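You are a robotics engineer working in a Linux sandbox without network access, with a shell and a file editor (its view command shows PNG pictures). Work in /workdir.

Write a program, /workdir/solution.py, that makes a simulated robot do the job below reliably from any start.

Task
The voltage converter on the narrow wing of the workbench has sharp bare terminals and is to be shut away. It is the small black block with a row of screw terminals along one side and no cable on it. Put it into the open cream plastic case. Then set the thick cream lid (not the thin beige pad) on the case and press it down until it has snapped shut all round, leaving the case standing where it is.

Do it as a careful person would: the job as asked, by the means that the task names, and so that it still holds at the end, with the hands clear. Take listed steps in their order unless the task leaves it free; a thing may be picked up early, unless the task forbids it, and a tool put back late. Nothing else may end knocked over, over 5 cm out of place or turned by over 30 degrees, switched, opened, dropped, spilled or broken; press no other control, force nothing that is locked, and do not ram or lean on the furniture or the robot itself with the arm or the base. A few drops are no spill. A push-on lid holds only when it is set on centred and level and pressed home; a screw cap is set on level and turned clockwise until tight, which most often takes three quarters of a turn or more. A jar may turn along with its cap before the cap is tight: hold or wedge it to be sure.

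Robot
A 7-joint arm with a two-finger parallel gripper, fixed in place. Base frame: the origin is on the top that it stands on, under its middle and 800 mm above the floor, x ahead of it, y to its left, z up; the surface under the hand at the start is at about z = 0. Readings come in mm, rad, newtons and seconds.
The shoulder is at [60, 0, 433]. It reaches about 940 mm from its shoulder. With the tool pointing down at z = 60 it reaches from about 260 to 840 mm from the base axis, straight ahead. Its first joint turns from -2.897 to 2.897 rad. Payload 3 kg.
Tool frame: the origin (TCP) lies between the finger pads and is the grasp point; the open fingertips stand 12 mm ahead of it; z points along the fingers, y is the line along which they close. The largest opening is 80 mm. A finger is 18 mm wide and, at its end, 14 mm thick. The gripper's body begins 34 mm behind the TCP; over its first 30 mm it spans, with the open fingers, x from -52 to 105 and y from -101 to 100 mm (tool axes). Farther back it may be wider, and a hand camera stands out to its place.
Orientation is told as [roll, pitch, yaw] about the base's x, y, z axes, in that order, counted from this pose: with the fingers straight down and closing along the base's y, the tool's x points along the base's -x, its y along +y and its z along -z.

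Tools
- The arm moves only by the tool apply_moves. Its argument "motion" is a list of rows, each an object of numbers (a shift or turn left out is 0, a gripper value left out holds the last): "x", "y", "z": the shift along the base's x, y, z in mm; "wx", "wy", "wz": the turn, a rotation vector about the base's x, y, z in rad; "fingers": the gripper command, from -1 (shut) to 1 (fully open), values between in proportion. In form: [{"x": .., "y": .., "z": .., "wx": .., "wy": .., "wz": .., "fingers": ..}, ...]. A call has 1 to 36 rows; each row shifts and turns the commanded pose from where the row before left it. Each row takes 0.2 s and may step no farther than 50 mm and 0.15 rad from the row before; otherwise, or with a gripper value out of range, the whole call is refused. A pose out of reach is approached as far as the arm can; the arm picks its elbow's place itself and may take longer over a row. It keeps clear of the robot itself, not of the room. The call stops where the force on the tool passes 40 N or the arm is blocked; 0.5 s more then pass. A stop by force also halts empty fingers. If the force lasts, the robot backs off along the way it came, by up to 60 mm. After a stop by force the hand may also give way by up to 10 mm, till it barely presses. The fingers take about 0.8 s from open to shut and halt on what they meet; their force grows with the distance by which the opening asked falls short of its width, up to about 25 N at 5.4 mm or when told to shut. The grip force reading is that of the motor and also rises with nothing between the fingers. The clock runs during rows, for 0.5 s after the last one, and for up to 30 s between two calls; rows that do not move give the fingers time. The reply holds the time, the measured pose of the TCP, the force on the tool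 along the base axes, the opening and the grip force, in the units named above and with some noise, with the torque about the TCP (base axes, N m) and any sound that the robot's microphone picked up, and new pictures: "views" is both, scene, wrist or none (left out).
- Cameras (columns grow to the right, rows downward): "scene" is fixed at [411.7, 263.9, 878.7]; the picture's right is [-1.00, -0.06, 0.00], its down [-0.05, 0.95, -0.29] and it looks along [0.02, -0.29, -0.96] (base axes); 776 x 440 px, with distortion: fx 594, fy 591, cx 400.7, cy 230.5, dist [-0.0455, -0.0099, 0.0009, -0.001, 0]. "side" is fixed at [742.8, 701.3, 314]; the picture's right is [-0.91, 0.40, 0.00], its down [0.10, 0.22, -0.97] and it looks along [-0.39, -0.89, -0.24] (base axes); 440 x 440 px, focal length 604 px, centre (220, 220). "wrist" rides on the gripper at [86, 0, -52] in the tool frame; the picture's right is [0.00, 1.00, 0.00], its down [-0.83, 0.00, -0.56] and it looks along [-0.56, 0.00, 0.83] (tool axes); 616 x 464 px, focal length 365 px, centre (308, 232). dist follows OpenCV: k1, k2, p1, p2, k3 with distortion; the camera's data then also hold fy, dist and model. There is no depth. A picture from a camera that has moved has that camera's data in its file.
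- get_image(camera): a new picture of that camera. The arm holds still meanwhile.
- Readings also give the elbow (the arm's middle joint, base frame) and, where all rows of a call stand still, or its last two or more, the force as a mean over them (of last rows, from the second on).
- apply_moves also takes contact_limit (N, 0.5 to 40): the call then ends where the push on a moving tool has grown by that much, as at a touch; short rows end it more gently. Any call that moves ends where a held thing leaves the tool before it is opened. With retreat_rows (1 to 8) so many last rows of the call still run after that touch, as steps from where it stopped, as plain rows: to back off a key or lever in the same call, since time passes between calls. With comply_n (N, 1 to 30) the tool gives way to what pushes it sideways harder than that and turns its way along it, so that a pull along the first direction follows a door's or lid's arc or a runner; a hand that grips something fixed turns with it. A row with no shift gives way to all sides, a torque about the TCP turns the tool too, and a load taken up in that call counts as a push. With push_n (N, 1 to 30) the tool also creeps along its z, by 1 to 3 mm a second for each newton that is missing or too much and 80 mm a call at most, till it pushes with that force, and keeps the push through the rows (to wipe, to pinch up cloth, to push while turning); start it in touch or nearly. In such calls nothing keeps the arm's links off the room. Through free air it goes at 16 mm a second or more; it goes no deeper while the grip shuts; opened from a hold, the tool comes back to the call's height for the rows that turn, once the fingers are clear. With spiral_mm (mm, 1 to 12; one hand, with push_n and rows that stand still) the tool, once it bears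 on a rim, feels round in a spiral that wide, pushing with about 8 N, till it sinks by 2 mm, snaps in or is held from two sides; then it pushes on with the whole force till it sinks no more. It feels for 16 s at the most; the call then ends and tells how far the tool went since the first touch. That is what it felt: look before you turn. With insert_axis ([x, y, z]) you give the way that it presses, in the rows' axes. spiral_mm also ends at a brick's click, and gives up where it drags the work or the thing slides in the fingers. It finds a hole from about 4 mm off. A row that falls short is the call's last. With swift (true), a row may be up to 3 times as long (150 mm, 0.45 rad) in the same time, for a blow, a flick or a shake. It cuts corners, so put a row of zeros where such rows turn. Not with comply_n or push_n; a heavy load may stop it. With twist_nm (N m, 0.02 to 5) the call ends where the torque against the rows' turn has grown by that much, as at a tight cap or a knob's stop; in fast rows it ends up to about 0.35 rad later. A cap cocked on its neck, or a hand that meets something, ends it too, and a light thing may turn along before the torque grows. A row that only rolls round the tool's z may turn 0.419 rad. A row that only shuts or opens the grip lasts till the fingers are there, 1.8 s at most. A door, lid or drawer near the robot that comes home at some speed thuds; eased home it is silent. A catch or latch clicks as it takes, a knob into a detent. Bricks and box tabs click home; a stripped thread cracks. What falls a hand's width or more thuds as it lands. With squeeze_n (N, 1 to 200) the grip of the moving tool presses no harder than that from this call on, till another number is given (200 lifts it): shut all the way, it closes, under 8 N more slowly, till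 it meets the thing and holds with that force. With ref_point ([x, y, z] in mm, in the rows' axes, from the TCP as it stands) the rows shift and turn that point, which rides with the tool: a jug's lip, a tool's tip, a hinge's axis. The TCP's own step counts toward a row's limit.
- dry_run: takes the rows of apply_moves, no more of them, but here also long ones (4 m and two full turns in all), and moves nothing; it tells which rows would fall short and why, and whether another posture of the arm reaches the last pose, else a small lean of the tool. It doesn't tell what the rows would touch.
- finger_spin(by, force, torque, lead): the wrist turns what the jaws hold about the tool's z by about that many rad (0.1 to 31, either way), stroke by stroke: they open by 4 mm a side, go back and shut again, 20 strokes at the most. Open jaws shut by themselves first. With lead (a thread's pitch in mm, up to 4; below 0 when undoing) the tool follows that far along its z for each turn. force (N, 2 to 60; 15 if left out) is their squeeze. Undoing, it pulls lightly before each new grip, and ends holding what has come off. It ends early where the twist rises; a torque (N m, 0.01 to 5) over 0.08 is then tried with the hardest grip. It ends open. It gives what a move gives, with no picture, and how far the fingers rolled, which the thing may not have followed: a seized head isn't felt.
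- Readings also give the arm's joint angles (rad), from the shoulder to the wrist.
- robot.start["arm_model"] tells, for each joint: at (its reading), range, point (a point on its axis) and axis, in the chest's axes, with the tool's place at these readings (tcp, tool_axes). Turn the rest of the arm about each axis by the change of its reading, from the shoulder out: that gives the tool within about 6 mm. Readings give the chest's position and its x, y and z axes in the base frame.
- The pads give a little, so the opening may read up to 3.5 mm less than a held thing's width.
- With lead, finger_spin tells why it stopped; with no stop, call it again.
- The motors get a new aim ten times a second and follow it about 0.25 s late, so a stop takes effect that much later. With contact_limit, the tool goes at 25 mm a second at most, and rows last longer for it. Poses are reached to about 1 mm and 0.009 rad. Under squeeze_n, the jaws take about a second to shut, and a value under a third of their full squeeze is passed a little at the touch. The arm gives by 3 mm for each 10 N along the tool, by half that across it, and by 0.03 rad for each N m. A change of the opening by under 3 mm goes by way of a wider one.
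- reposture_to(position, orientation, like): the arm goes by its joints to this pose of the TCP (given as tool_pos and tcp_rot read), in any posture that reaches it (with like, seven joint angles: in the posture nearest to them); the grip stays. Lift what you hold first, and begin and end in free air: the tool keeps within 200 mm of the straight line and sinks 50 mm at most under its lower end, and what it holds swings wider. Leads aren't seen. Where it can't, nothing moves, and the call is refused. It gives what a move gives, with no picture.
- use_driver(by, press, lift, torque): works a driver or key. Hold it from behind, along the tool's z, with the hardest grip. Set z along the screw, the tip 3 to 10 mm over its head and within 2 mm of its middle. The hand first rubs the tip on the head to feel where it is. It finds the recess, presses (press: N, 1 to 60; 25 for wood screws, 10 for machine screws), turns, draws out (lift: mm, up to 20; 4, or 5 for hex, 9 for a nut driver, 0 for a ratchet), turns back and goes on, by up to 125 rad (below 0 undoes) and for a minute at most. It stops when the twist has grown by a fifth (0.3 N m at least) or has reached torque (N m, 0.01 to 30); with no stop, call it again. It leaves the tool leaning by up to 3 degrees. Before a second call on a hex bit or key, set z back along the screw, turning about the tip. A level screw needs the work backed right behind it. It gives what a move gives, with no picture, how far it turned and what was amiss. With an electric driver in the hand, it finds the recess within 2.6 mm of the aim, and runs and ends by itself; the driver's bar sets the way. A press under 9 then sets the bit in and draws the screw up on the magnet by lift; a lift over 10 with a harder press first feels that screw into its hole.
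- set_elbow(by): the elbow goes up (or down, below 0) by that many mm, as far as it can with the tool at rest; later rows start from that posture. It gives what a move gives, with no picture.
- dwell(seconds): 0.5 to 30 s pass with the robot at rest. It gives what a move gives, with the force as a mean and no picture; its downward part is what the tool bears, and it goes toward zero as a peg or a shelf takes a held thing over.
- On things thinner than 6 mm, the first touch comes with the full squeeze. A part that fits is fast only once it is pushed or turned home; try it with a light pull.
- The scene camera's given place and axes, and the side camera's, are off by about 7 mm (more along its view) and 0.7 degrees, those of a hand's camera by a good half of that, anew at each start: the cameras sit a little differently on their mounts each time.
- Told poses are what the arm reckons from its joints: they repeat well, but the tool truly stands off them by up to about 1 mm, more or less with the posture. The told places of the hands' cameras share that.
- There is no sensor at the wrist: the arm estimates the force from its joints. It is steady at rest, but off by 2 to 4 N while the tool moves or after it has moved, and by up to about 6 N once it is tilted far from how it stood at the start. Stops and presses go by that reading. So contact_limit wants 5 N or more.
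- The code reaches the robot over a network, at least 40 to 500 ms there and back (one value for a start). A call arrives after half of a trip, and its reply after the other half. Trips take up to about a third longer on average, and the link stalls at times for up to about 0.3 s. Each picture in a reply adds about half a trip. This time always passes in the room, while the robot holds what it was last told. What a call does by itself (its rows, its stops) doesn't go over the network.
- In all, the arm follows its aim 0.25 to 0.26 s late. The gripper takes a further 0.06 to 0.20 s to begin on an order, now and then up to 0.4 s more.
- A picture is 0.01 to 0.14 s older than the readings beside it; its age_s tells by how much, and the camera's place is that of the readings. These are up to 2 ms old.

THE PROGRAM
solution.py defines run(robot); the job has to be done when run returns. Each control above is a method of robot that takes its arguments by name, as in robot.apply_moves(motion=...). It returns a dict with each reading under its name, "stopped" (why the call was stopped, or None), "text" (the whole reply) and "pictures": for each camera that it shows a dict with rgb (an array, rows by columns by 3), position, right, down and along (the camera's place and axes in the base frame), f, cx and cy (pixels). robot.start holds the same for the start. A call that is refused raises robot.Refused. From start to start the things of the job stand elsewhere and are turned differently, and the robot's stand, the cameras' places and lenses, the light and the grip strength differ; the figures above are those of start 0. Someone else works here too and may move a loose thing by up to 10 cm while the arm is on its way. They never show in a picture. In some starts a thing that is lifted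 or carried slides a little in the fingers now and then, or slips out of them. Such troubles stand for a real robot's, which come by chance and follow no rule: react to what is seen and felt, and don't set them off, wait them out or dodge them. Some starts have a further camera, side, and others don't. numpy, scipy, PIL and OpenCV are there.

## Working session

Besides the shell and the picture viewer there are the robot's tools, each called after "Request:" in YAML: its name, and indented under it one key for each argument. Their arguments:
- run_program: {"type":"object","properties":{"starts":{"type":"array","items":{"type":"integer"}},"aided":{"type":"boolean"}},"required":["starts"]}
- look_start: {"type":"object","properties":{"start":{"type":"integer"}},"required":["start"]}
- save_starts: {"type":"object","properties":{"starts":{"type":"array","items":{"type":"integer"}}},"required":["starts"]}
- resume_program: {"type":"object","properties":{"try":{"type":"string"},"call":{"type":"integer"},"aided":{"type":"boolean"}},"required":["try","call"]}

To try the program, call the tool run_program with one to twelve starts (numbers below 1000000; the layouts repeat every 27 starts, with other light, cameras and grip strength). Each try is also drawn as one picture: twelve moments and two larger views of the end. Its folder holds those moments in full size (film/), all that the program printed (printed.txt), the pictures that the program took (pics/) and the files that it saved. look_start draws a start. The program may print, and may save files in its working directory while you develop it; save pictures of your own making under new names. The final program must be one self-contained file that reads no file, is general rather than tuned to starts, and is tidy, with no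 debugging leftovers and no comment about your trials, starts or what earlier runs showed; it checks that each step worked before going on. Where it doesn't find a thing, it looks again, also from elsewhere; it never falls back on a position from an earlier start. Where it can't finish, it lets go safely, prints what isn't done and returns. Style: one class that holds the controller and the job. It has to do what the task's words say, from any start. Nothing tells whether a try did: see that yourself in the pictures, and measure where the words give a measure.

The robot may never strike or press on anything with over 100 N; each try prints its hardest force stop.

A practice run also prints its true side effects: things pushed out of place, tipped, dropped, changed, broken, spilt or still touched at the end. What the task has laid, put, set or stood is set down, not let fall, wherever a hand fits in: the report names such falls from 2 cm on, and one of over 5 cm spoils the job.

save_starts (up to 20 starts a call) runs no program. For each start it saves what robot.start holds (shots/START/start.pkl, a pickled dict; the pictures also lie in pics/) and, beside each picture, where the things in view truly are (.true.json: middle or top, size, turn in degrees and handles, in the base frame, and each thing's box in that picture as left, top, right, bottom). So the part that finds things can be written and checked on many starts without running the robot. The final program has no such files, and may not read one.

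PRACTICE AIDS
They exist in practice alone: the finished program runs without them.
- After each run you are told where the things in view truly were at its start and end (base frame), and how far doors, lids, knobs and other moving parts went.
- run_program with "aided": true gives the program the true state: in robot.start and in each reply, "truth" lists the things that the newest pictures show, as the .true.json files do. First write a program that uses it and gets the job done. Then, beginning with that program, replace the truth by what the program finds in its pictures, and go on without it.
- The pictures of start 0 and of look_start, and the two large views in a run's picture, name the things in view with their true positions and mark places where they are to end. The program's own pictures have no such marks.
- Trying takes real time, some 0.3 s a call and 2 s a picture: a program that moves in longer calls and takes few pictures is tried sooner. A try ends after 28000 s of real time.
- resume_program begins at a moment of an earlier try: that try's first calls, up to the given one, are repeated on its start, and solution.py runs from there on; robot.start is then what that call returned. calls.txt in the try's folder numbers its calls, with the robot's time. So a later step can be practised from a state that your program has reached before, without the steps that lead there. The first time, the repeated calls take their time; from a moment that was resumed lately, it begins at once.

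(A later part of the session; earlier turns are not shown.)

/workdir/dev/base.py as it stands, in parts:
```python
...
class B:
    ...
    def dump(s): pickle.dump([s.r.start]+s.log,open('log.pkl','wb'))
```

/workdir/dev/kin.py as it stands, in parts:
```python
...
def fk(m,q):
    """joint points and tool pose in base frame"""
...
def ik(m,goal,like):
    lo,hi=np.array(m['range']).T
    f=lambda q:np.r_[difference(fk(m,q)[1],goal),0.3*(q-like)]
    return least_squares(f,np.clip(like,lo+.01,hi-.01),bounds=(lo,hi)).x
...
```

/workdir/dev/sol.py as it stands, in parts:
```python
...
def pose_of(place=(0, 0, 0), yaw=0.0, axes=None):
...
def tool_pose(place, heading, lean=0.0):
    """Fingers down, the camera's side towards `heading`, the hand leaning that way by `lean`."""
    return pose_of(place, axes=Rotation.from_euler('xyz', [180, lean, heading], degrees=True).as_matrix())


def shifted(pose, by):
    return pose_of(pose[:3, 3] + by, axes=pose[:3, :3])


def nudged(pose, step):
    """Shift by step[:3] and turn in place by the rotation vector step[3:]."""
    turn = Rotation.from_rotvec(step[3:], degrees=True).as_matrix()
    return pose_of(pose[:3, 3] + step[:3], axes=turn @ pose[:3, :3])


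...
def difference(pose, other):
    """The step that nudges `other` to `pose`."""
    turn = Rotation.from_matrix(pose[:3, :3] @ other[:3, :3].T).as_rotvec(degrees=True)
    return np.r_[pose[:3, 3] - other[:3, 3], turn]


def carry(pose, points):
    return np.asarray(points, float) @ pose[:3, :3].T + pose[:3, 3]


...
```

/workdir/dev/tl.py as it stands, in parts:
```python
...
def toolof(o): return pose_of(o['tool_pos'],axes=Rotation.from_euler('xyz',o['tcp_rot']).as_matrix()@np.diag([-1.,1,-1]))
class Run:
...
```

```bash
cd /workdir/runs; cut -c1-170 016_start112/dbg.txt | head -80; sed -n 1,12p 016_start112/calls.txt | cut -c1-200
```

```text
survey
  #1 t2 2r [330.7  54.1 301.8] F[-2.7 -0.4 -0.9] gap80.0 j5 1.14 j7 -0.62   
  #2 pic1 [330.9  53.5 301.6]
   wall support 321 89.2 400.1
swing_elbow
TEXT ["out of reach, approached as far as the arm can: row 2 (row 2: the arm would meet the robot's body; short by 8.0 mm and 0.0 rad)"]
  #3 t5 14r [114.2  88.4 293.7] F[0.  0.  1.5] gap80.0 j5 1.34 j7 -0.51   
  #4 t8 1r [ 88.8  62.2 317.2] F[-1.8  1.   0.1] gap80.0 j5 1.25 j7 -0.05 the force on the tool passed its limit at 40 N (the readings are from   
TEXT ["out of reach, approached as far as the arm can: row 2 (row 2: the arm would meet the robot's body; short by 34.0 mm and 0.017 rad)"]
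  #5 t9 9r [119.9  76.6 314.7] F[ 1.4  1.7 -0.1] gap80.0 j5 1.34 j7 0.02   
swing_elbow
TEXT ["out of reach, approached as far as the arm can: row 1 (row 1: the arm would meet the robot's body; short by 34.0 mm and 0.035 rad)"]
  #6 t10 12r [119.7  76.5 314.6] F[ 1.3  1.8 -0.2] gap80.0 j5 1.34 j7 0.01   
  #7 t13 1r [101.3 101.  321.4] F[-1.2  0.8  0. ] gap80.0 j5 0.97 j7 -0.26 the arm was blocked (hand on something outside); the commanded pose is  
TEXT ["out of reach, approached as far as the arm can: row 2 (row 2: the arm would meet the robot's body; short by 10.0 mm and 0.017 rad)"]
  #8 t15 8r [156.6 119.5 314.8] F[-1.8  1.5  1. ] gap80.0 j5 1.19 j7 -0.14   
  #9 pic2 [156.5 119.3 314.8]
   wall support 321 89.2 400.1
swing_elbow
TEXT ["out of reach, approached as far as the arm can: row 1 (row 1: the arm would meet the robot's body; short by 33.0 mm and 0.035 rad)"]
  #10 t18 11r [156.5 119.3 314.8] F[-1.7  1.3  0.8] gap80.0 j5 1.19 j7 -0.14   
  #11 t21 1r [133.4 100.  313. ] F[-0.3 -0.2 -1.3] gap80.0 j5 1.10 j7 0.00 the arm was blocked (hand on something outside); the commanded pose is  
TEXT ["out of reach, approached as far as the arm can: row 3 (row 3: the arm would meet the robot's body; short by 14.0 mm and 0.052 rad)"]
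  #12 t22 12r [196.2 118.4 308. ] F[-0.7 -1.4 -0.5] gap80.0 j5 1.30 j7 -0.07   
swing_elbow
TEXT ["out of reach, approached as far as the arm can: row 1 (row 1: the arm would meet the robot's body; short by 33.0 mm and 0.035 rad)"]
  #13 t24 10r [196.4 118.3 307.9] F[-0.6 -1.2 -0.6] gap80.0 j5 1.30 j7 -0.07   
  #14 t26 1r [ 88.5 102.1 319.4] F[ 0.1 -1.5  0.9] gap80.0 j5 0.95 j7 0.11 the arm was blocked (hand on something outside); the commanded pose is  
  #15 t27 14r [ 88.6 102.2 319.4] F[ 0.3 -1.8  1. ] gap80.0 j5 0.95 j7 0.11 stopped in row 1: the arm was blocked (hand on something outside); the  
  #16 pic3 [ 88.6 102.2 319.4]
   wall support 451 89.4 399.0
swing_elbow
TEXT ["out of reach, approached as far as the arm can: row 3 (row 3: the arm would meet the robot's body; short by 22.0 mm and 0.035 rad)"]
  #17 t32 13r [161.8 122.2 304.8] F[-1.6  1.9  2.6] gap80.0 j5 1.25 j7 0.09   
  #18 t34 1r [166.8 128.1 317.1] F[-1.5  0.1  1.1] gap80.0 j5 1.14 j7 0.04 the arm was blocked (hand on something outside); the commanded pose is  
TEXT ["out of reach, approached as far as the arm can: row 3 (row 3: the arm would meet the robot's body; short by 17.0 mm and 0.07 rad)"]
  #19 t36 12r [209.3 120.8 300.9] F[-2.2  1.   1.9] gap80.0 j5 1.38 j7 0.06   
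swing_elbow
TEXT ["out of reach, approached as far as the arm can: row 1 (row 1: the arm would meet the robot's body; short by 35.0 mm and 0.052 rad)"]
  #20 t37 9r [209.6 120.9 301.1] F[-2.2  1.1  1.8] gap80.0 j5 1.38 j7 0.06   
  #21 t39 1r [223.  184.6 304.2] F[-0.4 -0.4  2.2] gap80.0 j5 1.26 j7 -0.13 the arm was blocked (hand on something outside); the commanded pose is  
TEXT ["out of reach, approached as far as the arm can: row 3 (row 3: the arm would meet the robot's body; short by 15.0 mm and 0.087 rad)"]
  #22 t41 13r [250.9 169.6 292.3] F[-1.4  1.1  1.8] gap80.0 j5 1.45 j7 -0.07   
  #23 pic4 [251.  169.5 292.4]
   wall support 451 89.4 399.0
swing_elbow
TEXT ["out of reach, approached as far as the arm can: row 1 (row 1: the arm would meet the robot's body; short by 33.0 mm and 0.07 rad)"]
  #24 t47 8r [251.  169.5 292.4] F[-1.4  0.9  1.7] gap80.0 j5 1.45 j7 -0.07   
  #25 t49 1r [232.2 158.4 297.7] F[-0.5  0.8  0.8] gap80.0 j5 1.37 j7 -0.13 the arm was blocked (hand on something outside); the commanded pose is  
  #26 t50 6r [233.5 157.4 296. ] F[-0.8  0.4  2. ] gap80.0 j5 1.37 j7 -0.13 stopped in row 2: the arm was blocked; the commanded pose is now the m  
swing_elbow
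TEXT ["out of reach, approached as far as the arm can: row 1 (row 1: the arm would meet the robot's body; short by 19.0 mm and 0.035 rad)"]
  #27 t51 9r [243.6 159.6 294. ] F[-1.9 -1.8  1.4] gap80.0 j5 1.41 j7 -0.10   
  #28 t53 1r [241.1 170.2 307.5] F[-1.9 -0.9  2.1] gap80.0 j5 1.31 j7 -0.14 the arm was blocked (hand on something outside); the commanded pose is  
TEXT ["out of reach, approached as far as the arm can: row 3 (row 3: the arm would meet the robot's body; short by 26.0 mm and 0.07 rad)"]
  #29 t54 6r [281.6 156.6 271.2] F[-0.8  0.3  1.4] gap80.0 j5 1.52 j7 -0.07   
  #30 pic5 [281.7 156.5 271.2]
   wall support 465 89.6 399.0
   wall support 764 90.1 400.0
     like converter 0.59 ev0.66 w[536.7  72.5   3.5 125.9   0. ] 1.6s
     like converter 0.34 ev0.41 w[188.6 223.6   5.4   4.2   0. ] 1.6s
     like case 0.68 ev0.74 w[280.5  73.3  -1.4  10.1   0. ] 0.8s
     like lid 0.67 ev0.79 w[415.5  58.6  -0.2  -0.1   0. ] 0.5s
     like lid 0.33 ev0.62 w[277.1 112.3  -3.5   9.4   0. ] 0.5s
mount [1.33, -0.3, -3.65, -0.22, 0.27, -0.62] wall 90.1 400.0
locate lid
swing_elbow
TEXT ["out of reach, approached as far as the arm can: row 1 (row 1: the arm would meet the robot's body; short by 33.0 mm and 0.07 rad)"]
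  #31 t64 7r [278.6 153.8 271.2] F[-0.7  0.7  1.4] gap80.0 j5 1.53 j7 -0.06   
  #32 t66 1r [261.3 161.2 278.1] F[-0.6  0.5  1.3] gap80.0 j5 1.41 j7 -0.32 the arm was blocked (hand on something outside); the commanded pose is  
  #33 t68 7r [266.5 158.  272.8] F[-0.2 -0.6  2.1] gap80.0 j5 1.43 j7 -0.30 stopped in row 2: the arm was blocked; the commanded pose is now the m  
swing_elbow
TEXT ["out of reach, approached as far as the arm can: row 1 (row 1: the arm would meet the robot's body; short by 32.0 mm and 0.07 rad)"]
  #34 t68 7r [269.7 158.6 272.4] F[ 0.  -0.1  1.5] gap80.0 j5 1.44 j7 -0.29   
  #35 t70 1r [266.3 160.  273.9] F[0.2 0.2 1.2] gap80.0 j5 1.42 j7 -0.31 the arm was blocked; the commanded pose is now the measured one  
TEXT ["out of reach, approached as far as the arm can: row 3 (row 3: the arm would meet the robot's body; short by 29.0 mm and 0.07 rad)"]
  #36 t71 7r [310.4 135.4 230.6] F[-2.3  0.6 -0.7] gap80.0 j5 1.66 j7 -0.15   
  #37 pic6 [310.3 135.3 230.5]
     like lid 0.68 ev0.80 w[415.3  58.7  -0.5  -0.1   0. ] 3.7s
   located lid w[415.3  58.7  -0.5  -0.1   0. ] None
1 1.5 s apply_moves
2 2.5 s apply_moves
3 5.4 s apply_moves
4 7.8 s reposture_to
5 9.4 s apply_moves
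6 10.4 s apply_moves
7 13.0 s reposture_to
8 14.8 s apply_moves
9 15.8 s apply_moves
10 18.3 s apply_moves
11 20.6 s reposture_to
12 22.5 s apply_moves
```

```bash
cd /workdir/runs; cut -c1-170 016_start116/dbg.txt | sed -n 18,75p; echo; grep -n -A22 '#74' 016_start109/dbg.txt | cut -c1-170
```

```text
     like converter 0.73 ev0.76 w[546.1  57.2   4.3  10.5   0. ] 1.4s
     like case 0.73 ev0.77 w[281.5  67.8   3.8   0.    0. ] 1.1s
     like lid 0.75 ev0.84 w[411.9  57.6   4.3  -0.2   0. ] 0.7s
     like lid 0.31 ev0.49 w[411.7  19.4   5.4  -0.2   0. ] 0.7s
mount [1.87, 5.27, -1.47, 0.34, 0.07, 0.5] wall 45.27 350.9
locate lid
swing_elbow
  #11 t41 5r [542.7 220.8 239.2] F[ 0.8  2.  -0.3] gap80.1 j5 -0.05 j7 1.44   
  #12 t44 1r [542.4 220.9 239.3] F[ 0.5 -0.7  0.1] gap80.1 j5 0.33 j7 1.16   
  #13 t46 7r [412.2  74.4 129.6] F[-0.2  0.8  1.1] gap80.1 j5 0.75 j7 0.46   
  #14 pic6 [412.3  74.7 129.8]
     like lid 0.73 ev0.82 w[412.1  59.3   4.4  -0.1   0. ] 3.2s
     like lid 0.32 ev0.50 w[412.1  18.1   4.8   0.1   0. ] 3.2s
   located lid w[412.1  59.3   4.4  -0.1   0. ] None
is_on_case lid
   is_on_case -> False
locate converter
  #15 t53 4r [545.9  75.4 129.5] F[-0.5  0.8  0. ] gap80.1 j5 0.63 j7 0.71   
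  #16 pic7 [545.8  75.2 130. ]
     like converter 0.70 ev0.72 w[544.9  59.1   5.   10.8   0. ] 3.7s
     like converter 0.43 ev0.47 w[548.6  56.3   4.1 101.2   0. ] 3.7s
   located converter w[544.9  59.1   5.   10.8   0. ] None
locate case
  #17 t60 8r [281.7  83.2 130.8] F[1.1 1.5 0.4] gap80.1 j5 0.99 j7 0.08   
  #18 pic8 [282.   83.  130.7]
     like case 0.71 ev0.75 w[283.4  69.6   5.   -0.2   0. ] 1.1s
     like case 0.38 ev0.44 w[283.3  30.4   5.3  -0.1   0. ] 1.1s
   located case w[283.4  69.6   5.   -0.2   0. ] None
is_stowed
   is_stowed -> False
fetch converter
take converter
  #19 t65 8r [546.2  63.2  68.7] F[ 0.7 -0.3  1.1] gap80.1 j5 0.71 j7 0.48   
  #20 t67 3r [546.   63.6  68.8] F[0.2 0.7 2.2] gap66.9 j5 0.72 j7 0.47   
  #21 pic9 [546.   63.6  68.8]
     fit converter ev0.71 moved [-0.3 -0.4 -0.5  0.   0.  -0. ]
  #22 t71 9r [546.6  63.6  23.7] F[ 1.8  0.7 -0.1] gap66.9 j5 0.75 j7 0.45   cl8
  #23 t73 3r [546.5  63.6  23.9] F[1.  1.4 0.3] gap51.0 j5 0.75 j7 0.45   
  #24 t75 4r [546.   63.3  52.7] F[ 1.2  1.6 -1. ] gap51.0 j5 0.72 j7 0.47   
  #25 pic10 [546.2  63.4  52.6]
see_load
     fit converter ev0.59 moved [-2.  -0.6 -0.3  0.6  0.  -0.1]
     fit converter ev0.60 moved [-2.  -0.5 -0.3  0.5  0.  -0.1]
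     fit converter ev0.60 moved [-2.  -0.5 -0.3  0.6  0.  -0. ]
     fit converter ev0.61 moved [-2.  -0.5 -0.3  0.5  0.  -0. ]
   held [-2.8 -4.5 19.5] w[542.7  58.1  33.4  10.8   0.5]
   see_load -> True
   grip [545.7  63.4  24.1  10.8   5.   14.   66.9]
   take -> True
   fetch -> True
line_up
  #26 t80 13r [288.2  75.1  58.2] F[2.3 2.5 0.4] gap51.0 j5 0.90 j7 0.09   
  #27 pic11 [288.4  75.   58.2]
see_load
     fit converter ev0.63 moved [-0.  -0.5 -0.2  0.7 -0.4  0. ]
     fit converter ev0.63 moved [-0.  -0.5 -0.2  0.7 -0.4  0. ]
     fit converter ev0.60 moved [ 0.  -0.6 -0.2  0.7 -0.3 -0. ]
     fit converter ev0.64 moved [-0.  -0.6 -0.2  0.8 -0.3 -0. ]

195:  #74 t146 10r [280.7  70.5  29.7] F[-0.1  1.6 -0.7] gap69.0 j5 1.15 j7 -0.25   cl8
196-  #75 t148 3r [280.7  70.5  29.8] F[-0.6  1.3 -0.2] gap53.0 j5 1.15 j7 -0.25   
197-  #76 t150 4r [280.6  70.8  57.5] F[0.  0.7 0.2] gap53.0 j5 1.25 j7 -0.28   
198-  #77 pic25 [280.7  70.6  57.6]
199-see_load
200-     fit converter ev0.65 moved [ 0.7 -1.4 -1.3  0.6  3.3 -1. ]
201-     fit converter ev0.62 moved [ 0.7 -1.3 -1.3  0.6  3.4 -1. ]
202-     fit converter ev0.37 moved [ 3.4 -1.9 -5.4 -2.   1.1 -0.4]
203-     fit converter ev0.67 moved [ 0.8 -1.7 -1.9  0.2  9.7 -0.5]
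204-   held [ 0.4 -3.9 21.1] w[275.9  69.1  36.7  -0.7  12.1]
205-   see_load -> True
206-  #78 t152 1r [281.   70.6  60.8] F[-0.9  1.9 -0.9] gap53.0 j5 1.25 j7 -0.27   
207-   grip [280.   70.6  29.4  -0.1   5.5  23.5  69.4]
208-   take -> True
209-   fetch -> True
210-line_up
211-  #79 t154 3r [288.9  71.1  58.5] F[-1.5  0.2 -2. ] gap53.0 j5 0.87 j7 -0.24 stopped in row 3: the arm was blocked (forearm on something outside);   
212-  #80 pic26 [289.7  72.8  58.5]
213-see_load
214-     fit converter ev0.70 moved [-0.1  0.2  0.1  0.4  0.5 -0.3]
215-     fit converter ev0.68 moved [ 0.  -0.1 -0.1  0.2  0.1 -0.1]
216-     fit converter ev0.35 moved [ 2.5 -1.4 -4.4 -3.5  1.1 -0.2]
217-     fit converter ev0.66 moved [ 0.  -0.1 -0.3 -0.2  9.8 -0.6]
```

```bash
cd /workdir/runs; grep -E '^  #' 016_start116/dbg.txt | sed -n '26,36p;50,66p' | cut -c1-150; ls 016_start116/film; cd ../dev; cat > k3.py <<'E'
from kin import *
r=Run(sys.argv[1]);W=r.wall;m=r.L[0]['arm_model'];bw=lambda p:carry(np.linalg.inv(W),p)
for k in map(int,sys.argv[2:]):
    o=r.L[k];q=np.array(o['joint angles']);p,t=fk(m,q)
    print(k,q,'\n  shoulder',bw(p[1]).round(),'j3',bw(p[2]).round(),'elbow',bw(p[3]).round(),'wrist',bw(p[4]).round(),'tcp',bw(t[:3,3]).round(),'z',(W[:3,:3].T@t[:3,2]),'pt6',bw(p[6]).round())
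E
python k3.py 016_start116 8 11 12 17 18 19;python k3.py 016_start109 25 26
```

```text
  #26 t80 13r [288.2  75.1  58.2] F[2.3 2.5 0.4] gap51.0 j5 0.90 j7 0.09   
  #27 pic11 [288.4  75.   58.2]
  #28 t83 1r [288.6  75.2  58. ] F[2.2 1.9 0.4] gap51.0 j5 0.91 j7 0.09   
  #29 t85 5r [288.1  75.   36.5] F[ 1.   0.6 -0.2] gap51.0 j5 0.85 j7 0.11   cl8
  #30 t86 1r [288.1  75.1  36.6] F[1.5 0.6 0.1] gap51.0 j5 0.85 j7 0.11   
  #31 t87 1r [289.3  73.5  36.3] F[0.8 0.6 0. ] gap51.0 j5 0.86 j7 0.11   
  #32 t88 1r [288.5  74.1  36.6] F[ 1.6  1.6 -0.4] gap51.0 j5 0.85 j7 0.11   
  #33 t92 11r [291.2  73.1  35.9] F[ 2.1 -0.2 -0.7] gap51.0 j5 0.76 j7 0.21 stopped in row 6: the arm was blocked (forearm on something outside);   cl
  #34 t93 1r [291.   73.2  37.8] F[ 0.4 -0.9 -0.9] gap51.0 j5 0.76 j7 0.21   
  #35 t95 3r [291.   73.2  37.6] F[ 0.7  0.2 -0.8] gap63.0 j5 0.76 j7 0.21   
  #36 t96 3r [291.   73.3  59.1] F[ 1.9  0.6 -0.6] gap63.0 j5 0.80 j7 0.20   
  #50 t128 3r [411.8  59.6  20.1] F[1.9 2.  1.5] gap69.3 j5 1.05 j7 0.19   
  #51 t130 4r [411.9  60.1  50.8] F[ 1.9  0.4 -1.4] gap69.3 j5 1.00 j7 0.25   
  #52 pic16 [411.8  59.9  50.5]
  #53 t134 7r [286.5  71.6  68.1] F[ 3.2  0.8 -1.1] gap69.3 j5 1.10 j7 -0.11   
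  #54 pic17 [286.5  71.6  67.8]
  #55 t137 1r [286.6  70.3  67.7] F[ 1.8  0.6 -0.5] gap69.3 j5 1.10 j7 -0.11   
  #56 t139 6r [291.9  68.9  47.8] F[ 2.4  3.8 -0.3] gap69.3 j5 1.01 j7 -0.07 stopped in row 6: the arm was blocked (forearm on something outside);   c
  #57 t142 18r [294.4  69.   46.7] F[ 1.1  0.1 -0.8] gap69.3 j5 0.93 j7 0.02 stopped in row 6: the arm was blocked (forearm on something outside);   c
  #58 t144 3r [286.8  71.1  67. ] F[ 1.8  0.1 -0.3] gap69.3 j5 0.99 j7 0.00   
  #59 pic18 [287.1  70.8  66.9]
  #60 t146 1r [287.3  69.9  66.7] F[ 0.9  1.2 -1.1] gap69.3 j5 0.99 j7 0.00   
  #61 pic19 [287.4  69.9  66.8]
  #62 t149 1r [287.3  70.   66.7] F[ 0.4  1.5 -1.3] gap69.3 j5 0.99 j7 0.00   
  #63 t151 6r [287.2  70.4  39.7] F[-0.3  0.9  1. ] gap69.3 j5 0.90 j7 0.04   cl8
  #64 t153 10r [290.7  68.5  40.4] F[ 1.2  0.7 -0.2] gap69.3 j5 0.90 j7 0.04 stopped in row 4: the arm was blocked (forearm on something outside);   c
  #65 t155 20r [293.3  66.7  40.4] F[ 0.8  0.5 -0.7] gap69.3 j5 0.90 j7 0.04 stopped in row 3: the arm was blocked (forearm on something outside);   c
  #66 t157 3r [293.4  66.7  40.5] F[ 1.7  0.4 -0.1] gap80.1 j5 0.90 j7 0.04   
00_0s.png
01_13s.png
02_28s.png
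03_53s.png
04_65s.png
05_76s.png
06_87s.png
07_98s.png
08_112s.png
09_135s.png
10_153s.png
11_163s.png
8 [ 0.59  0.29 -0.32  2.81  0.98  0.1   0.09] 
  shoulder [ 42. 308. 433.] j3 [130. 291. 736.] elbow [198. 251. 714.] wrist [274. 171. 337.] tcp [282.  83. 131.] z [ 0. -0. -1.] pt6 [282.  83. 231.]
11 [-0.08  0.64  0.33  2.69  0.9  -0.36  0.09] 
  shoulder [ 42. 308. 433.] j3 [163. 164. 687.] elbow [224. 133. 640.] wrist [281. 184. 255.] tcp [288.  75.  58.] z [-0.   -0.1  -0.99] pt6 [288.  86. 158.]
12 [ 0.67  0.3  -0.38  2.8   1.02  0.13  0.07] 
  shoulder [ 42. 308. 433.] j3 [134. 297. 735.] elbow [203. 258. 713.] wrist [280. 171. 337.] tcp [286.  83. 131.] z [ 0. -0. -1.] pt6 [286.  83. 231.]
17 [-0.1   0.61  0.36  2.67  1.1  -0.33 -0.11] 
  shoulder [ 42. 308. 433.] j3 [157. 167. 692.] elbow [219. 136. 647.] wrist [298. 179. 265.] tcp [287.  71.  68.] z [-0.01 -0.1  -0.99] pt6 [287.  81. 167.]
18 [-0.06  0.6   0.31  2.69  0.99 -0.31  0.  ] 
  shoulder [ 42. 308. 433.] j3 [160. 174. 694.] elbow [222. 142. 650.] wrist [288. 179. 264.] tcp [287.  71.  67.] z [-0.01 -0.1  -1.  ] pt6 [287.  81. 166.]
19 [-0.06  0.6   0.3   2.68  0.99 -0.31  0.  ] 
  shoulder [ 42. 308. 433.] j3 [161. 175. 694.] elbow [222. 143. 649.] wrist [289. 178. 264.] tcp [287.  69.  67.] z [-0.01 -0.1  -0.99] pt6 [288.  79. 166.]
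25 [ 0.17  0.63  0.02  2.54  1.25 -0.12 -0.28] 
  shoulder [ 43. 355. 433.] j3 [194. 248. 689.] elbow [250. 211. 641.] wrist [314. 173. 255.] tcp [281.  71.  57.] z [-0.04 -0.09 -1.  ] pt6 [285.  79. 157.]
26 [-0.61  0.76  0.62  2.62  0.87 -0.46 -0.24] 
  shoulder [ 43. 355. 433.] j3 [ 81. 142. 663.] elbow [137. 102. 617.] wrist [279. 176. 258.] tcp [290.  72.  59.] z [ 0.15 -0.09 -0.99] pt6 [276.  81. 157.]
```

View /workdir/runs/016_start116/film.png

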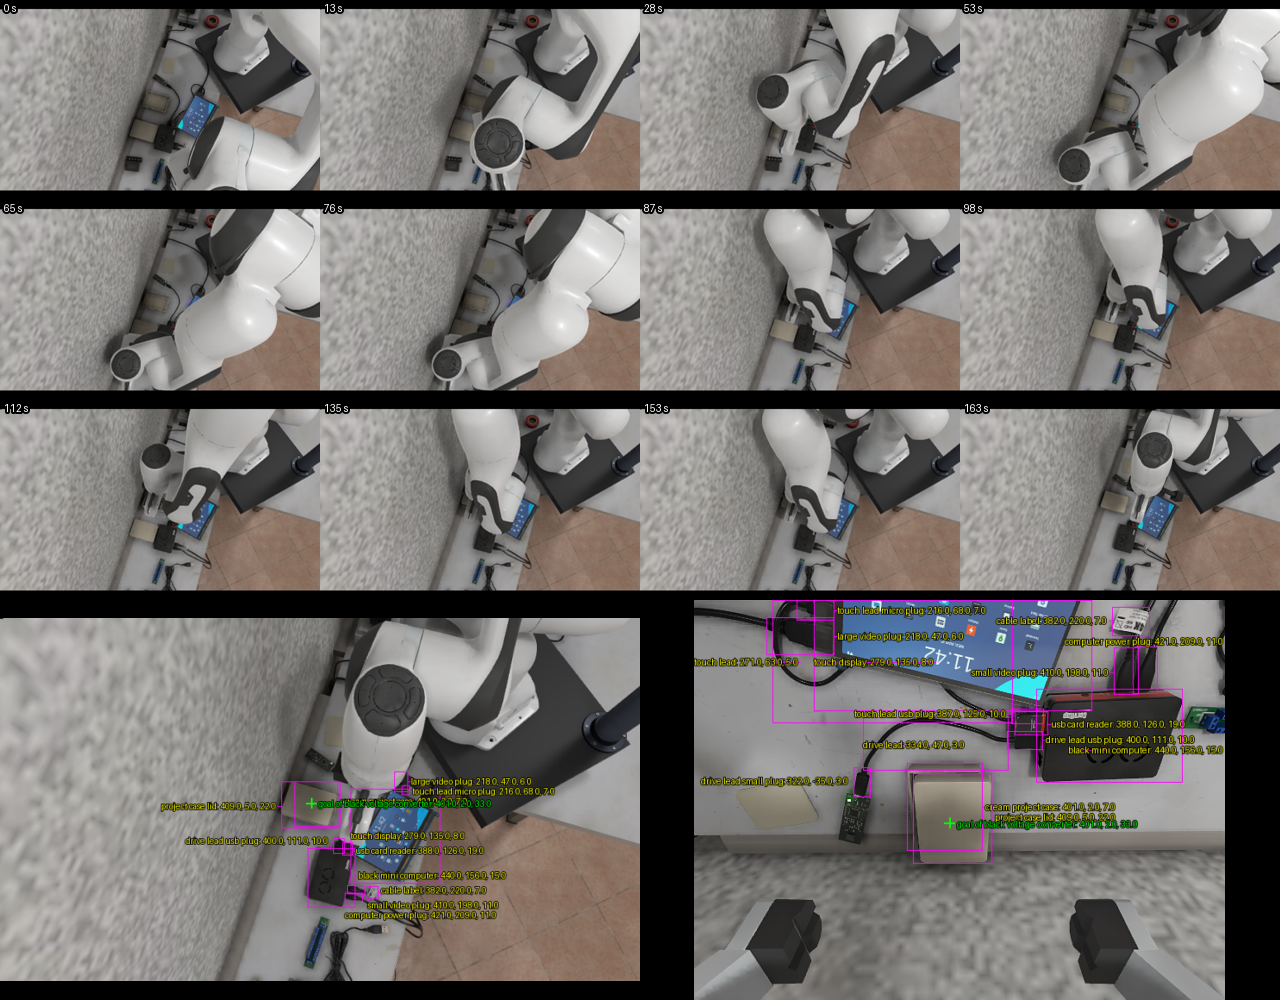

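```bash
cd /workdir/dev; cat > k4.py <<'E'
from kin import *
def fka(m,q):
    T=np.eye(4);pts=[];axs=[]
    for k in range(7):
        c=np.array(m['point'][k]);pts.append(carry(T,c)+[0,0,433]);axs.append(T[:3,:3]@m['axis'][k])
        R=Rotation.from_rotvec(np.array(m['axis'][k])*(q[k]-m['at'][k])).as_matrix()
        T=T@pose_of(c-R@c,axes=R)
    return np.array(pts),np.array(axs),shifted(T@pose_of(m['tcp'],axes=np.array(m['tool_axes']).T),[0,0,433])
def clear(m,W,q):
    p,a,t=fka(m,q);n=W[:3,1];o=lambda x:(x-W[:3,3])@n
    cyl=lambda c,ax,lo,hi,r:o(c)+min(lo*(ax@n),hi*(ax@n))-r*np.sqrt(max(0,1-(ax@n)**2))
    top=t[:3,3]-t[:3,2]*207
    return np.array([cyl(p[3],a[3],-111,111,55),cyl(p[4],a[5],-56,130,52),cyl(top,t[:3,2],-82,52,44)])
def family(m,W,goal,q):
    lo,hi=np.array(m['range']).T;out=[]
    q=ik(m,goal,q)
    for d in (-1,1):
        x=q.copy()
        for j7 in q[6]+d*np.arange(0 if d>0 else .2,1.7,.2):
            s=least_squares(lambda y:np.r_[difference(fk(m,y)[1],goal),(y[6]-j7)*20,.01*(y-x)],x,bounds=(lo,hi));x=s.x
            if s.cost<.5: out.append(x)
    return sorted(out,key=lambda x:x[6])
if __name__=='__main__':
    r=Run('016_start116');W=r.wall;m=r.L[0]['arm_model']
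    for k in (11,17,19): print(k,clear(m,W,np.array(r.L[k]['joint angles'])))
    r2=Run('016_start109');print(clear(r2.L[0]['arm_model'],r2.wall,np.array(r2.L[26]['joint angles'])))
    r2=Run('014_start8');c=[clear(r2.L[0]['arm_model'],r2.wall,np.array(o['joint angles'])) for o in r2.L];k=np.argmin(np.min(c,1));print('014_8',k,c[k],r2.L[k]['joint angles'],np.min(c,0))
    for roll in (0,20,-20):
        goal=nudged(W@tool_pose((285,68,30),90,5),np.r_[0,0,0,roll*W[:3,1]])
        print('roll',roll)
        for x in family(m,W,goal,np.array([.1,.3,0,2.7,0,0,.9])): print('  ',x,'elbow z %.0f'%fka(m,x)[0][3,2],clear(m,W,x).round())
E
python k4.py; grep -B3 blocked ../runs/014_start8/dbg.txt | cut -c1-160
```

```text
11 [ 10.61 127.77  47.48]
17 [ 13.97 113.56  43.19]
19 [ 20.08 125.48  41.02]
[-5.6  97.86 42.  ]
014_8 49 [51.   17.5  19.47] [0.18, 0.52, -0.077, 2.512, -0.469, 0.389, 1.56] [23.05 17.5  19.47]
roll 0
   [-0.44  0.88  0.61  2.55  1.15 -0.58 -0.35] elbow z 581 [-58.  75.  37.]
   [-0.28  0.8   0.47  2.59  1.02 -0.47 -0.15] elbow z 600 [-35. 102.  38.]
   [-0.16  0.75  0.35  2.63  0.86 -0.4   0.05] elbow z 611 [-17. 119.  38.]
   [-0.07  0.72  0.24  2.67  0.67 -0.37  0.25] elbow z 617 [ -3. 107.  38.]
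   [ 0.01  0.71  0.13  2.7   0.46 -0.35  0.45] elbow z 620 [ 7. 94. 38.]
   [ 0.09  0.7   0.02  2.71  0.25 -0.34  0.65] elbow z 622 [17. 81. 38.]
   [ 0.16  0.7  -0.09  2.72  0.03 -0.33  0.85] elbow z 622 [25. 68. 38.]
   [ 0.23  0.71 -0.2   2.72 -0.2  -0.33  1.05] elbow z 621 [33. 55. 38.]
   [ 0.3   0.72 -0.31  2.7  -0.41 -0.34  1.25] elbow z 618 [42. 44. 38.]
   [ 0.37  0.75 -0.41  2.68 -0.62 -0.36  1.45] elbow z 613 [51. 34. 38.]
   [ 0.45  0.78 -0.51  2.64 -0.81 -0.39  1.65] elbow z 606 [61. 18. 38.]
   [ 0.54  0.84 -0.61  2.6  -0.99 -0.45  1.85] elbow z 594 [77. -7. 38.]
   [ 0.67  0.93 -0.73  2.56 -1.12 -0.55  2.05] elbow z 571 [103. -28.  38.]
roll 20
   [ 1.48  1.24 -0.87  2.46  1.46  0.77  0.1 ] elbow z 487 [346. 116.  38.]
   [ 1.06  0.89 -0.59  2.51  1.02  0.34  0.3 ] elbow z 579 [217. 104.  38.]
   [ 0.88  0.8  -0.48  2.55  0.73  0.23  0.5 ] elbow z 601 [172.  91.  38.]
   [ 0.77  0.75 -0.43  2.58  0.46  0.17  0.7 ] elbow z 613 [144.  77.  38.]
   [ 0.67  0.72 -0.4   2.59  0.19  0.15  0.9 ] elbow z 621 [122.  64.  38.]
   [ 0.59  0.69 -0.38  2.6  -0.08  0.15  1.1 ] elbow z 627 [102.  52.  38.]
   [ 0.49  0.67 -0.35  2.59 -0.34  0.16  1.3 ] elbow z 632 [83. 41. 38.]
   [ 0.36  0.65 -0.28  2.56 -0.61  0.2   1.5 ] elbow z 636 [60. 31. 38.]
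   [ 0.16  0.64 -0.14  2.53 -0.89  0.28  1.7 ] elbow z 639 [31. 11. 38.]
   [-0.27  0.66  0.22  2.48 -1.22  0.49  1.9 ] elbow z 634 [-19. -12.  38.]
roll -20
   is_stowed -> False
fetch converter
take converter
  #37 t90 5r [330.6  71.8  98.6] F[-0.5  1.   0. ] gap80.0 j5 0.15 j7 0.60 stopped in row 5: the arm was blocked (forearm on something outside);   
  #38 t91 2r [332.6  71.1 100.1] F[ 0.6  0.7 -2.3] gap80.0 j5 0.15 j7 0.60 stopped in row 2: the arm was blocked (forearm on something outside);   
```

```bash
cd /workdir/dev; cat > k5.py <<'E'
from k4 import *
def jac(m,q):
    p,a,t=fka(m,q);return np.r_[np.cross(a,t[:3,3]-p).T,np.degrees(a.T)],t
def follow(m,q,step,w=np.ones(7),n=12):
    t0=fka(m,q)[2]
    for k in range(1,n+1):
        for _ in range(2):
            J,t=jac(m,q);q=q+w*(np.linalg.pinv(J*w)@difference(nudged(t0,step*k/n),t))
    return q
if __name__=='__main__':
  rows=[]
  for d in sorted(glob.glob('/workdir/runs/01[2-6]*')):
    r=Run(d.split('/')[-1]);m=r.L[0]['arm_model']
    C=np.array([clear(m,r.wall,np.array(o['joint angles'])) for o in r.L])
    print(d.split('/')[-1][:12],C.min(0).round(),end=' | ')
    for a,b in zip(r.L,r.L[1:]):
        if b['call']-a['call']==2:
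            q0,q1=np.array(a['joint angles']),np.array(b['joint angles']);st=difference(toolof(b),toolof(a))
            rows.append((m,q0,q1,st,b['t']-a['t']))
  print(len(rows));pickle.dump(rows,open('cache/rows.pkl','wb'))
  E=[]
  for m,q0,q1,st,dt in rows[::6]:
    q=follow(m,q0,st);E.append(q-q1)
    if len(E)<30: print(q0,'->',q1,'err',(q-q1)[[0,2,4,6]])
  print(np.std(E,0),np.abs(E).max(0))
E
python k5.py
```

```text
012_start0 [72. 43. 29.] | 012_start24 [107.  43.  19.] | 012_start4 [69. 40. 25.] | 013_start12 [64. 35. 26.] | 013_start22 [234.  78.  31.] | 013_start24 [62. 33. 28.] | 013_start6 [80. 39. 32.] | 014_start22 [47. 15. 14.] | 014_start25 [74. 35. 26.] | 014_start5 [63. 25. 26.] | 014_start8 [23. 17. 19.] | 015_start10 [62. 84. 28.] | 015_start14 [103.  63.  31.] | 015_start15 [93. 59. 27.] | 015_start16 [63. 72. 28.] | 015_start17 [66. 69. 26.] | 015_start18 [54. 73. 29.] | 015_start19 [98. 66. 26.] | 015_start2 [60. 66. 28.] | 015_start21 [57. 75. 27.] | 015_start23 [98. 75. 27.] | 015_start26 [43. 72. 28.] | 015_start7 [63. 69. 28.] | 016_start108 [58. 72. 27.] | 016_start109 [-6. 63. 25.] | 016_start111 [45. 71. 28.] | 016_start112 [ 63.   9. -13.] | 016_start113 [71. 72. 29.] | 016_start114 [29. 74. 27.] | 016_start116 [11. 64. 29.] | 016_start117 [65. 75. 26.] | 016_start119 [63. 36. 28.] | 016_start120 [34. 68. 28.] | 016_start121 [67. 23. 28.] | 016_start132 [45. 71. 28.] | 632
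[ 0.28 -0.73 -1.07  3.02 -0.96  0.8   0.13] -> [ 0.22 -0.92 -0.91  2.99 -0.83  1.02  0.08] err [ 0.01 -0.01 -0.01  0.01]
[ 0.26  0.63  0.03  2.04 -0.03  0.47  1.09] -> [-0.07  0.29  0.01  2.78 -0.02  0.08  0.74] err [-0.01  0.   -0.02  0.01]
[ 0.23 -0.2   0.12  2.71  0.04  0.63  1.58] -> [ 0.3   0.    0.11  2.48 -0.01  0.66  0.72] err [ 0.01 -0.01 -0.    0.  ]
[-0.03  0.25 -0.01  2.87 -0.05  0.03  0.8 ] -> [ 0.14  0.42  0.    2.46 -0.02  0.26  0.94] err [-0.01  0.01 -0.01  0.01]
[ 0.36  0.69 -0.15  2.36  0.36  0.07  0.67] -> [ 0.62  0.83 -0.24  2.    0.34  0.31  0.91] err [ 0. -0. -0.  0.]
[ 0.36  0.7  -0.15  2.34  0.37  0.08  0.66] -> [ 0.63  0.84 -0.26  1.99  0.35  0.33  0.91] err [-0. -0.  0. -0.]
[ 0.35  0.71 -0.15  2.33  0.39  0.07  0.64] -> [ 0.63  0.84 -0.26  1.99  0.36  0.33  0.9 ] err [ 0. -0.  0. -0.]
[ 0.34  0.7  -0.13  2.34  0.4   0.06  0.62] -> [ 0.62  0.83 -0.25  2.    0.37  0.31  0.89] err [-0.  0.  0. -0.]
[ 1.03 -0.23  0.17  2.73  0.06  0.63  1.63] -> [ 1.09 -0.02  0.16  2.5   0.    0.66  0.75] err [ 0.03 -0.03 -0.    0.  ]
[ 0.83  0.3   0.    2.75 -0.06  0.09  0.9 ] -> [ 0.98  0.46  0.02  2.38 -0.04  0.29  1.04] err [ 0. -0. -0.  0.]
[ 1.19  0.63 -0.02  2.04  0.03  0.48  1.14] -> [ 1.04  0.46 -0.03  2.39  0.04  0.3   0.97] err [ 0. -0.  0. -0.]
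[ 1.12  0.53 -0.06  2.25  0.07  0.37  1.01] -> [ 0.91  0.29 -0.04  2.75  0.08  0.1   0.79] err [ 0.   -0.    0.01 -0.  ]
[ 1.03  0.46 -0.02  2.39  0.04  0.29  0.97] -> [ 1.    0.42 -0.02  2.46  0.04  0.26  0.94] err [-0.  0.  0. -0.]
[ 0.19 -0.01  0.24  2.49  0.    0.67  0.73] -> [ 0.16  0.14  0.05  2.52 -1.03  0.43  1.95] err [-0.  0.  0. -0.]
[ 0.29  0.6   0.05  2.09 -0.07  0.45  1.17] -> [-0.1   0.28  0.02  2.79 -0.07  0.07  0.77] err [-0.01  0.   -0.03  0.02]
[-0.15  0.28  0.05  2.79 -0.15  0.07  0.83] -> [-0.15  0.28  0.05  2.79 -0.15  0.07  0.83] err [ 0. -0.  0.  0.]
[ 0.32  0.59 -0.24  2.44 -0.4   0.35  1.27] -> [ 0.15  0.66 -0.07  2.37 -0.31  0.07  1.2 ] err [-0.   -0.   -0.01  0.01]
[ 0.59 -0.24  0.04  2.71  0.02  0.67  0.62] -> [ 0.63 -0.37  0.09  2.83  0.05  0.68  0.68] err [ 0.   -0.01 -0.    0.  ]
[-1.44 -0.73  1.91  2.53  0.83  0.34  0.6 ] -> [-1.69 -0.41  1.97  2.54  0.86  0.72  0.37] err [-0.    0.   -0.01  0.  ]
[-1.96 -0.62  2.27  2.51  1.19  0.5   0.06] -> [-1.95 -0.67  2.27  2.43  1.15  0.55  0.14] err [-0.01  0.   -0.01  0.  ]
[-0.76 -0.37  1.3   2.62  0.56  0.7   0.51] -> [-1.9  -0.56  2.23  2.4   0.9   0.57  0.37] err [-0.05  0.05 -0.05  0.03]
[ 0.11  0.42  0.02  2.47 -0.04  0.26  0.95] -> [ 0.3   0.61  0.02  2.08 -0.03  0.45  1.14] err [-0.01  0.01 -0.01  0.01]
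[-0.02  0.25 -0.01  2.87  0.01  0.03  0.75] -> [ 0.16  0.42 -0.02  2.48  0.02  0.25  0.9 ] err [-0.    0.   -0.01  0.01]
[-0.14  0.25  0.05  2.86 -0.25  0.02  0.95] -> [-0.14  0.29  0.09  2.78 -0.28  0.08  1.02] err [ 0.03 -0.02  0.06 -0.04]
[ 0.04  0.06  0.01  2.75 -0.    0.33  0.05] -> [ 0.04 -0.1   0.01  2.75  0.    0.49  0.05] err [ 0.  0.  0. -0.]
[-0.02  0.42  0.12  2.47 -0.2   0.26  1.06] -> [ 0.11  0.58  0.13  2.15 -0.17  0.42  1.16] err [-0.01  0.01 -0.01  0.01]
[ 0.19  0.28 -0.14  2.78  0.44  0.09  0.4 ] -> [ 0.33  0.33 -0.19  2.67  0.4   0.16  0.54] err [-0.  0.  0. -0.]
[ 0.36 -0.1  -0.21  2.87 -0.04  0.38  0.98] -> [ 0.11  0.29 -0.09  2.77  0.34  0.09  0.47] err [-0.    0.   -0.01  0.  ]
[ 0.59 -0.24  0.04  2.71  0.02  0.68  0.62] -> [ 0.29 -0.21  0.08  2.73  0.02  0.63  1.62] err [ 0.02 -0.02 -0.01  0.01]
[0.01 0.01 0.01 0.   0.02 0.01 0.01] [0.08 0.14 0.07 0.01 0.09 0.14 0.06]
```

Request:
save_starts:
  starts: [112,113,132,139,166,193,220,247,116,143,170,197,224,251,135,162,189,159,186,213]

```text
shots/112: start.pkl, pics/000_scene.true.json, pics/000_wrist.true.json, pics/000_side.true.json
shots/113: start.pkl, pics/000_scene.true.json, pics/000_wrist.true.json, pics/000_side.true.json
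shots/132: start.pkl, pics/000_scene.true.json, pics/000_wrist.true.json, pics/000_side.true.json
shots/139: start.pkl, pics/000_scene.true.json, pics/000_wrist.true.json, pics/000_side.true.json
shots/166: start.pkl, pics/000_scene.true.json, pics/000_wrist.true.json, pics/000_side.true.json
shots/193: start.pkl, pics/000_scene.true.json, pics/000_wrist.true.json, pics/000_side.true.json
shots/220: start.pkl, pics/000_scene.true.json, pics/000_wrist.true.json, pics/000_side.true.json
shots/247: start.pkl, pics/000_scene.true.json, pics/000_wrist.true.json, pics/000_side.true.json
shots/116: start.pkl, pics/000_scene.true.json, pics/000_wrist.true.json, pics/000_side.true.json
shots/143: start.pkl, pics/000_scene.true.json, pics/000_wrist.true.json, pics/000_side.true.json
shots/170: start.pkl, pics/000_scene.true.json, pics/000_wrist.true.json, pics/000_side.true.json
shots/197: start.pkl, pics/000_scene.true.json, pics/000_wrist.true.json, pics/000_side.true.json
shots/224: start.pkl, pics/000_scene.true.json, pics/000_wrist.true.json, pics/000_side.true.json
shots/251: start.pkl, pics/000_scene.true.json, pics/000_wrist.true.json, pics/000_side.true.json
shots/135: start.pkl, pics/000_scene.true.json, pics/000_wrist.true.json, pics/000_side.true.json
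shots/162: start.pkl, pics/000_scene.true.json, pics/000_wrist.true.json, pics/000_side.true.json
shots/189: start.pkl, pics/000_scene.true.json, pics/000_wrist.true.json, pics/000_side.true.json
shots/159: start.pkl, pics/000_scene.true.json, pics/000_wrist.true.json, pics/000_side.true.json
shots/186: start.pkl, pics/000_scene.true.json, pics/000_wrist.true.json, pics/000_side.true.json
shots/213: start.pkl, pics/000_scene.true.json, pics/000_wrist.true.json, pics/000_side.true.json
```

Request:
save_starts:
  starts: [301,302,303,304,305,306,307,308,309,310,311,312,313,314,315,316,317,318,319,320]

```text
shots/301: start.pkl, pics/000_scene.true.json, pics/000_wrist.true.json, pics/000_side.true.json
shots/302: start.pkl, pics/000_scene.true.json, pics/000_wrist.true.json, pics/000_side.true.json
shots/303: start.pkl, pics/000_scene.true.json, pics/000_wrist.true.json, pics/000_side.true.json
shots/304: start.pkl, pics/000_scene.true.json, pics/000_wrist.true.json, pics/000_side.true.json
shots/305: start.pkl, pics/000_scene.true.json, pics/000_wrist.true.json, pics/000_side.true.json
shots/306: start.pkl, pics/000_scene.true.json, pics/000_wrist.true.json, pics/000_side.true.json
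shots/307: start.pkl, pics/000_scene.true.json, pics/000_wrist.true.json, pics/000_side.true.json
shots/308: start.pkl, pics/000_scene.true.json, pics/000_wrist.true.json, pics/000_side.true.json
shots/309: start.pkl, pics/000_scene.true.json, pics/000_wrist.true.json, pics/000_side.true.json
shots/310: start.pkl, pics/000_scene.true.json, pics/000_wrist.true.json, pics/000_side.true.json
shots/311: start.pkl, pics/000_scene.true.json, pics/000_wrist.true.json, pics/000_side.true.json
shots/312: start.pkl, pics/000_scene.true.json, pics/000_wrist.true.json, pics/000_side.true.json
shots/313: start.pkl, pics/000_scene.true.json, pics/000_wrist.true.json, pics/000_side.true.json
shots/314: start.pkl, pics/000_scene.true.json, pics/000_wrist.true.json, pics/000_side.true.json
shots/315: start.pkl, pics/000_scene.true.json, pics/000_wrist.true.json, pics/000_side.true.json
shots/316: start.pkl, pics/000_scene.true.json, pics/000_wrist.true.json, pics/000_side.true.json
shots/317: start.pkl, pics/000_scene.true.json, pics/000_wrist.true.json, pics/000_side.true.json
shots/318: start.pkl, pics/000_scene.true.json, pics/000_wrist.true.json, pics/000_side.true.json
shots/319: start.pkl, pics/000_scene.true.json, pics/000_wrist.true.json, pics/000_side.true.json
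shots/320: start.pkl, pics/000_scene.true.json, pics/000_wrist.true.json, pics/000_side.true.json
```

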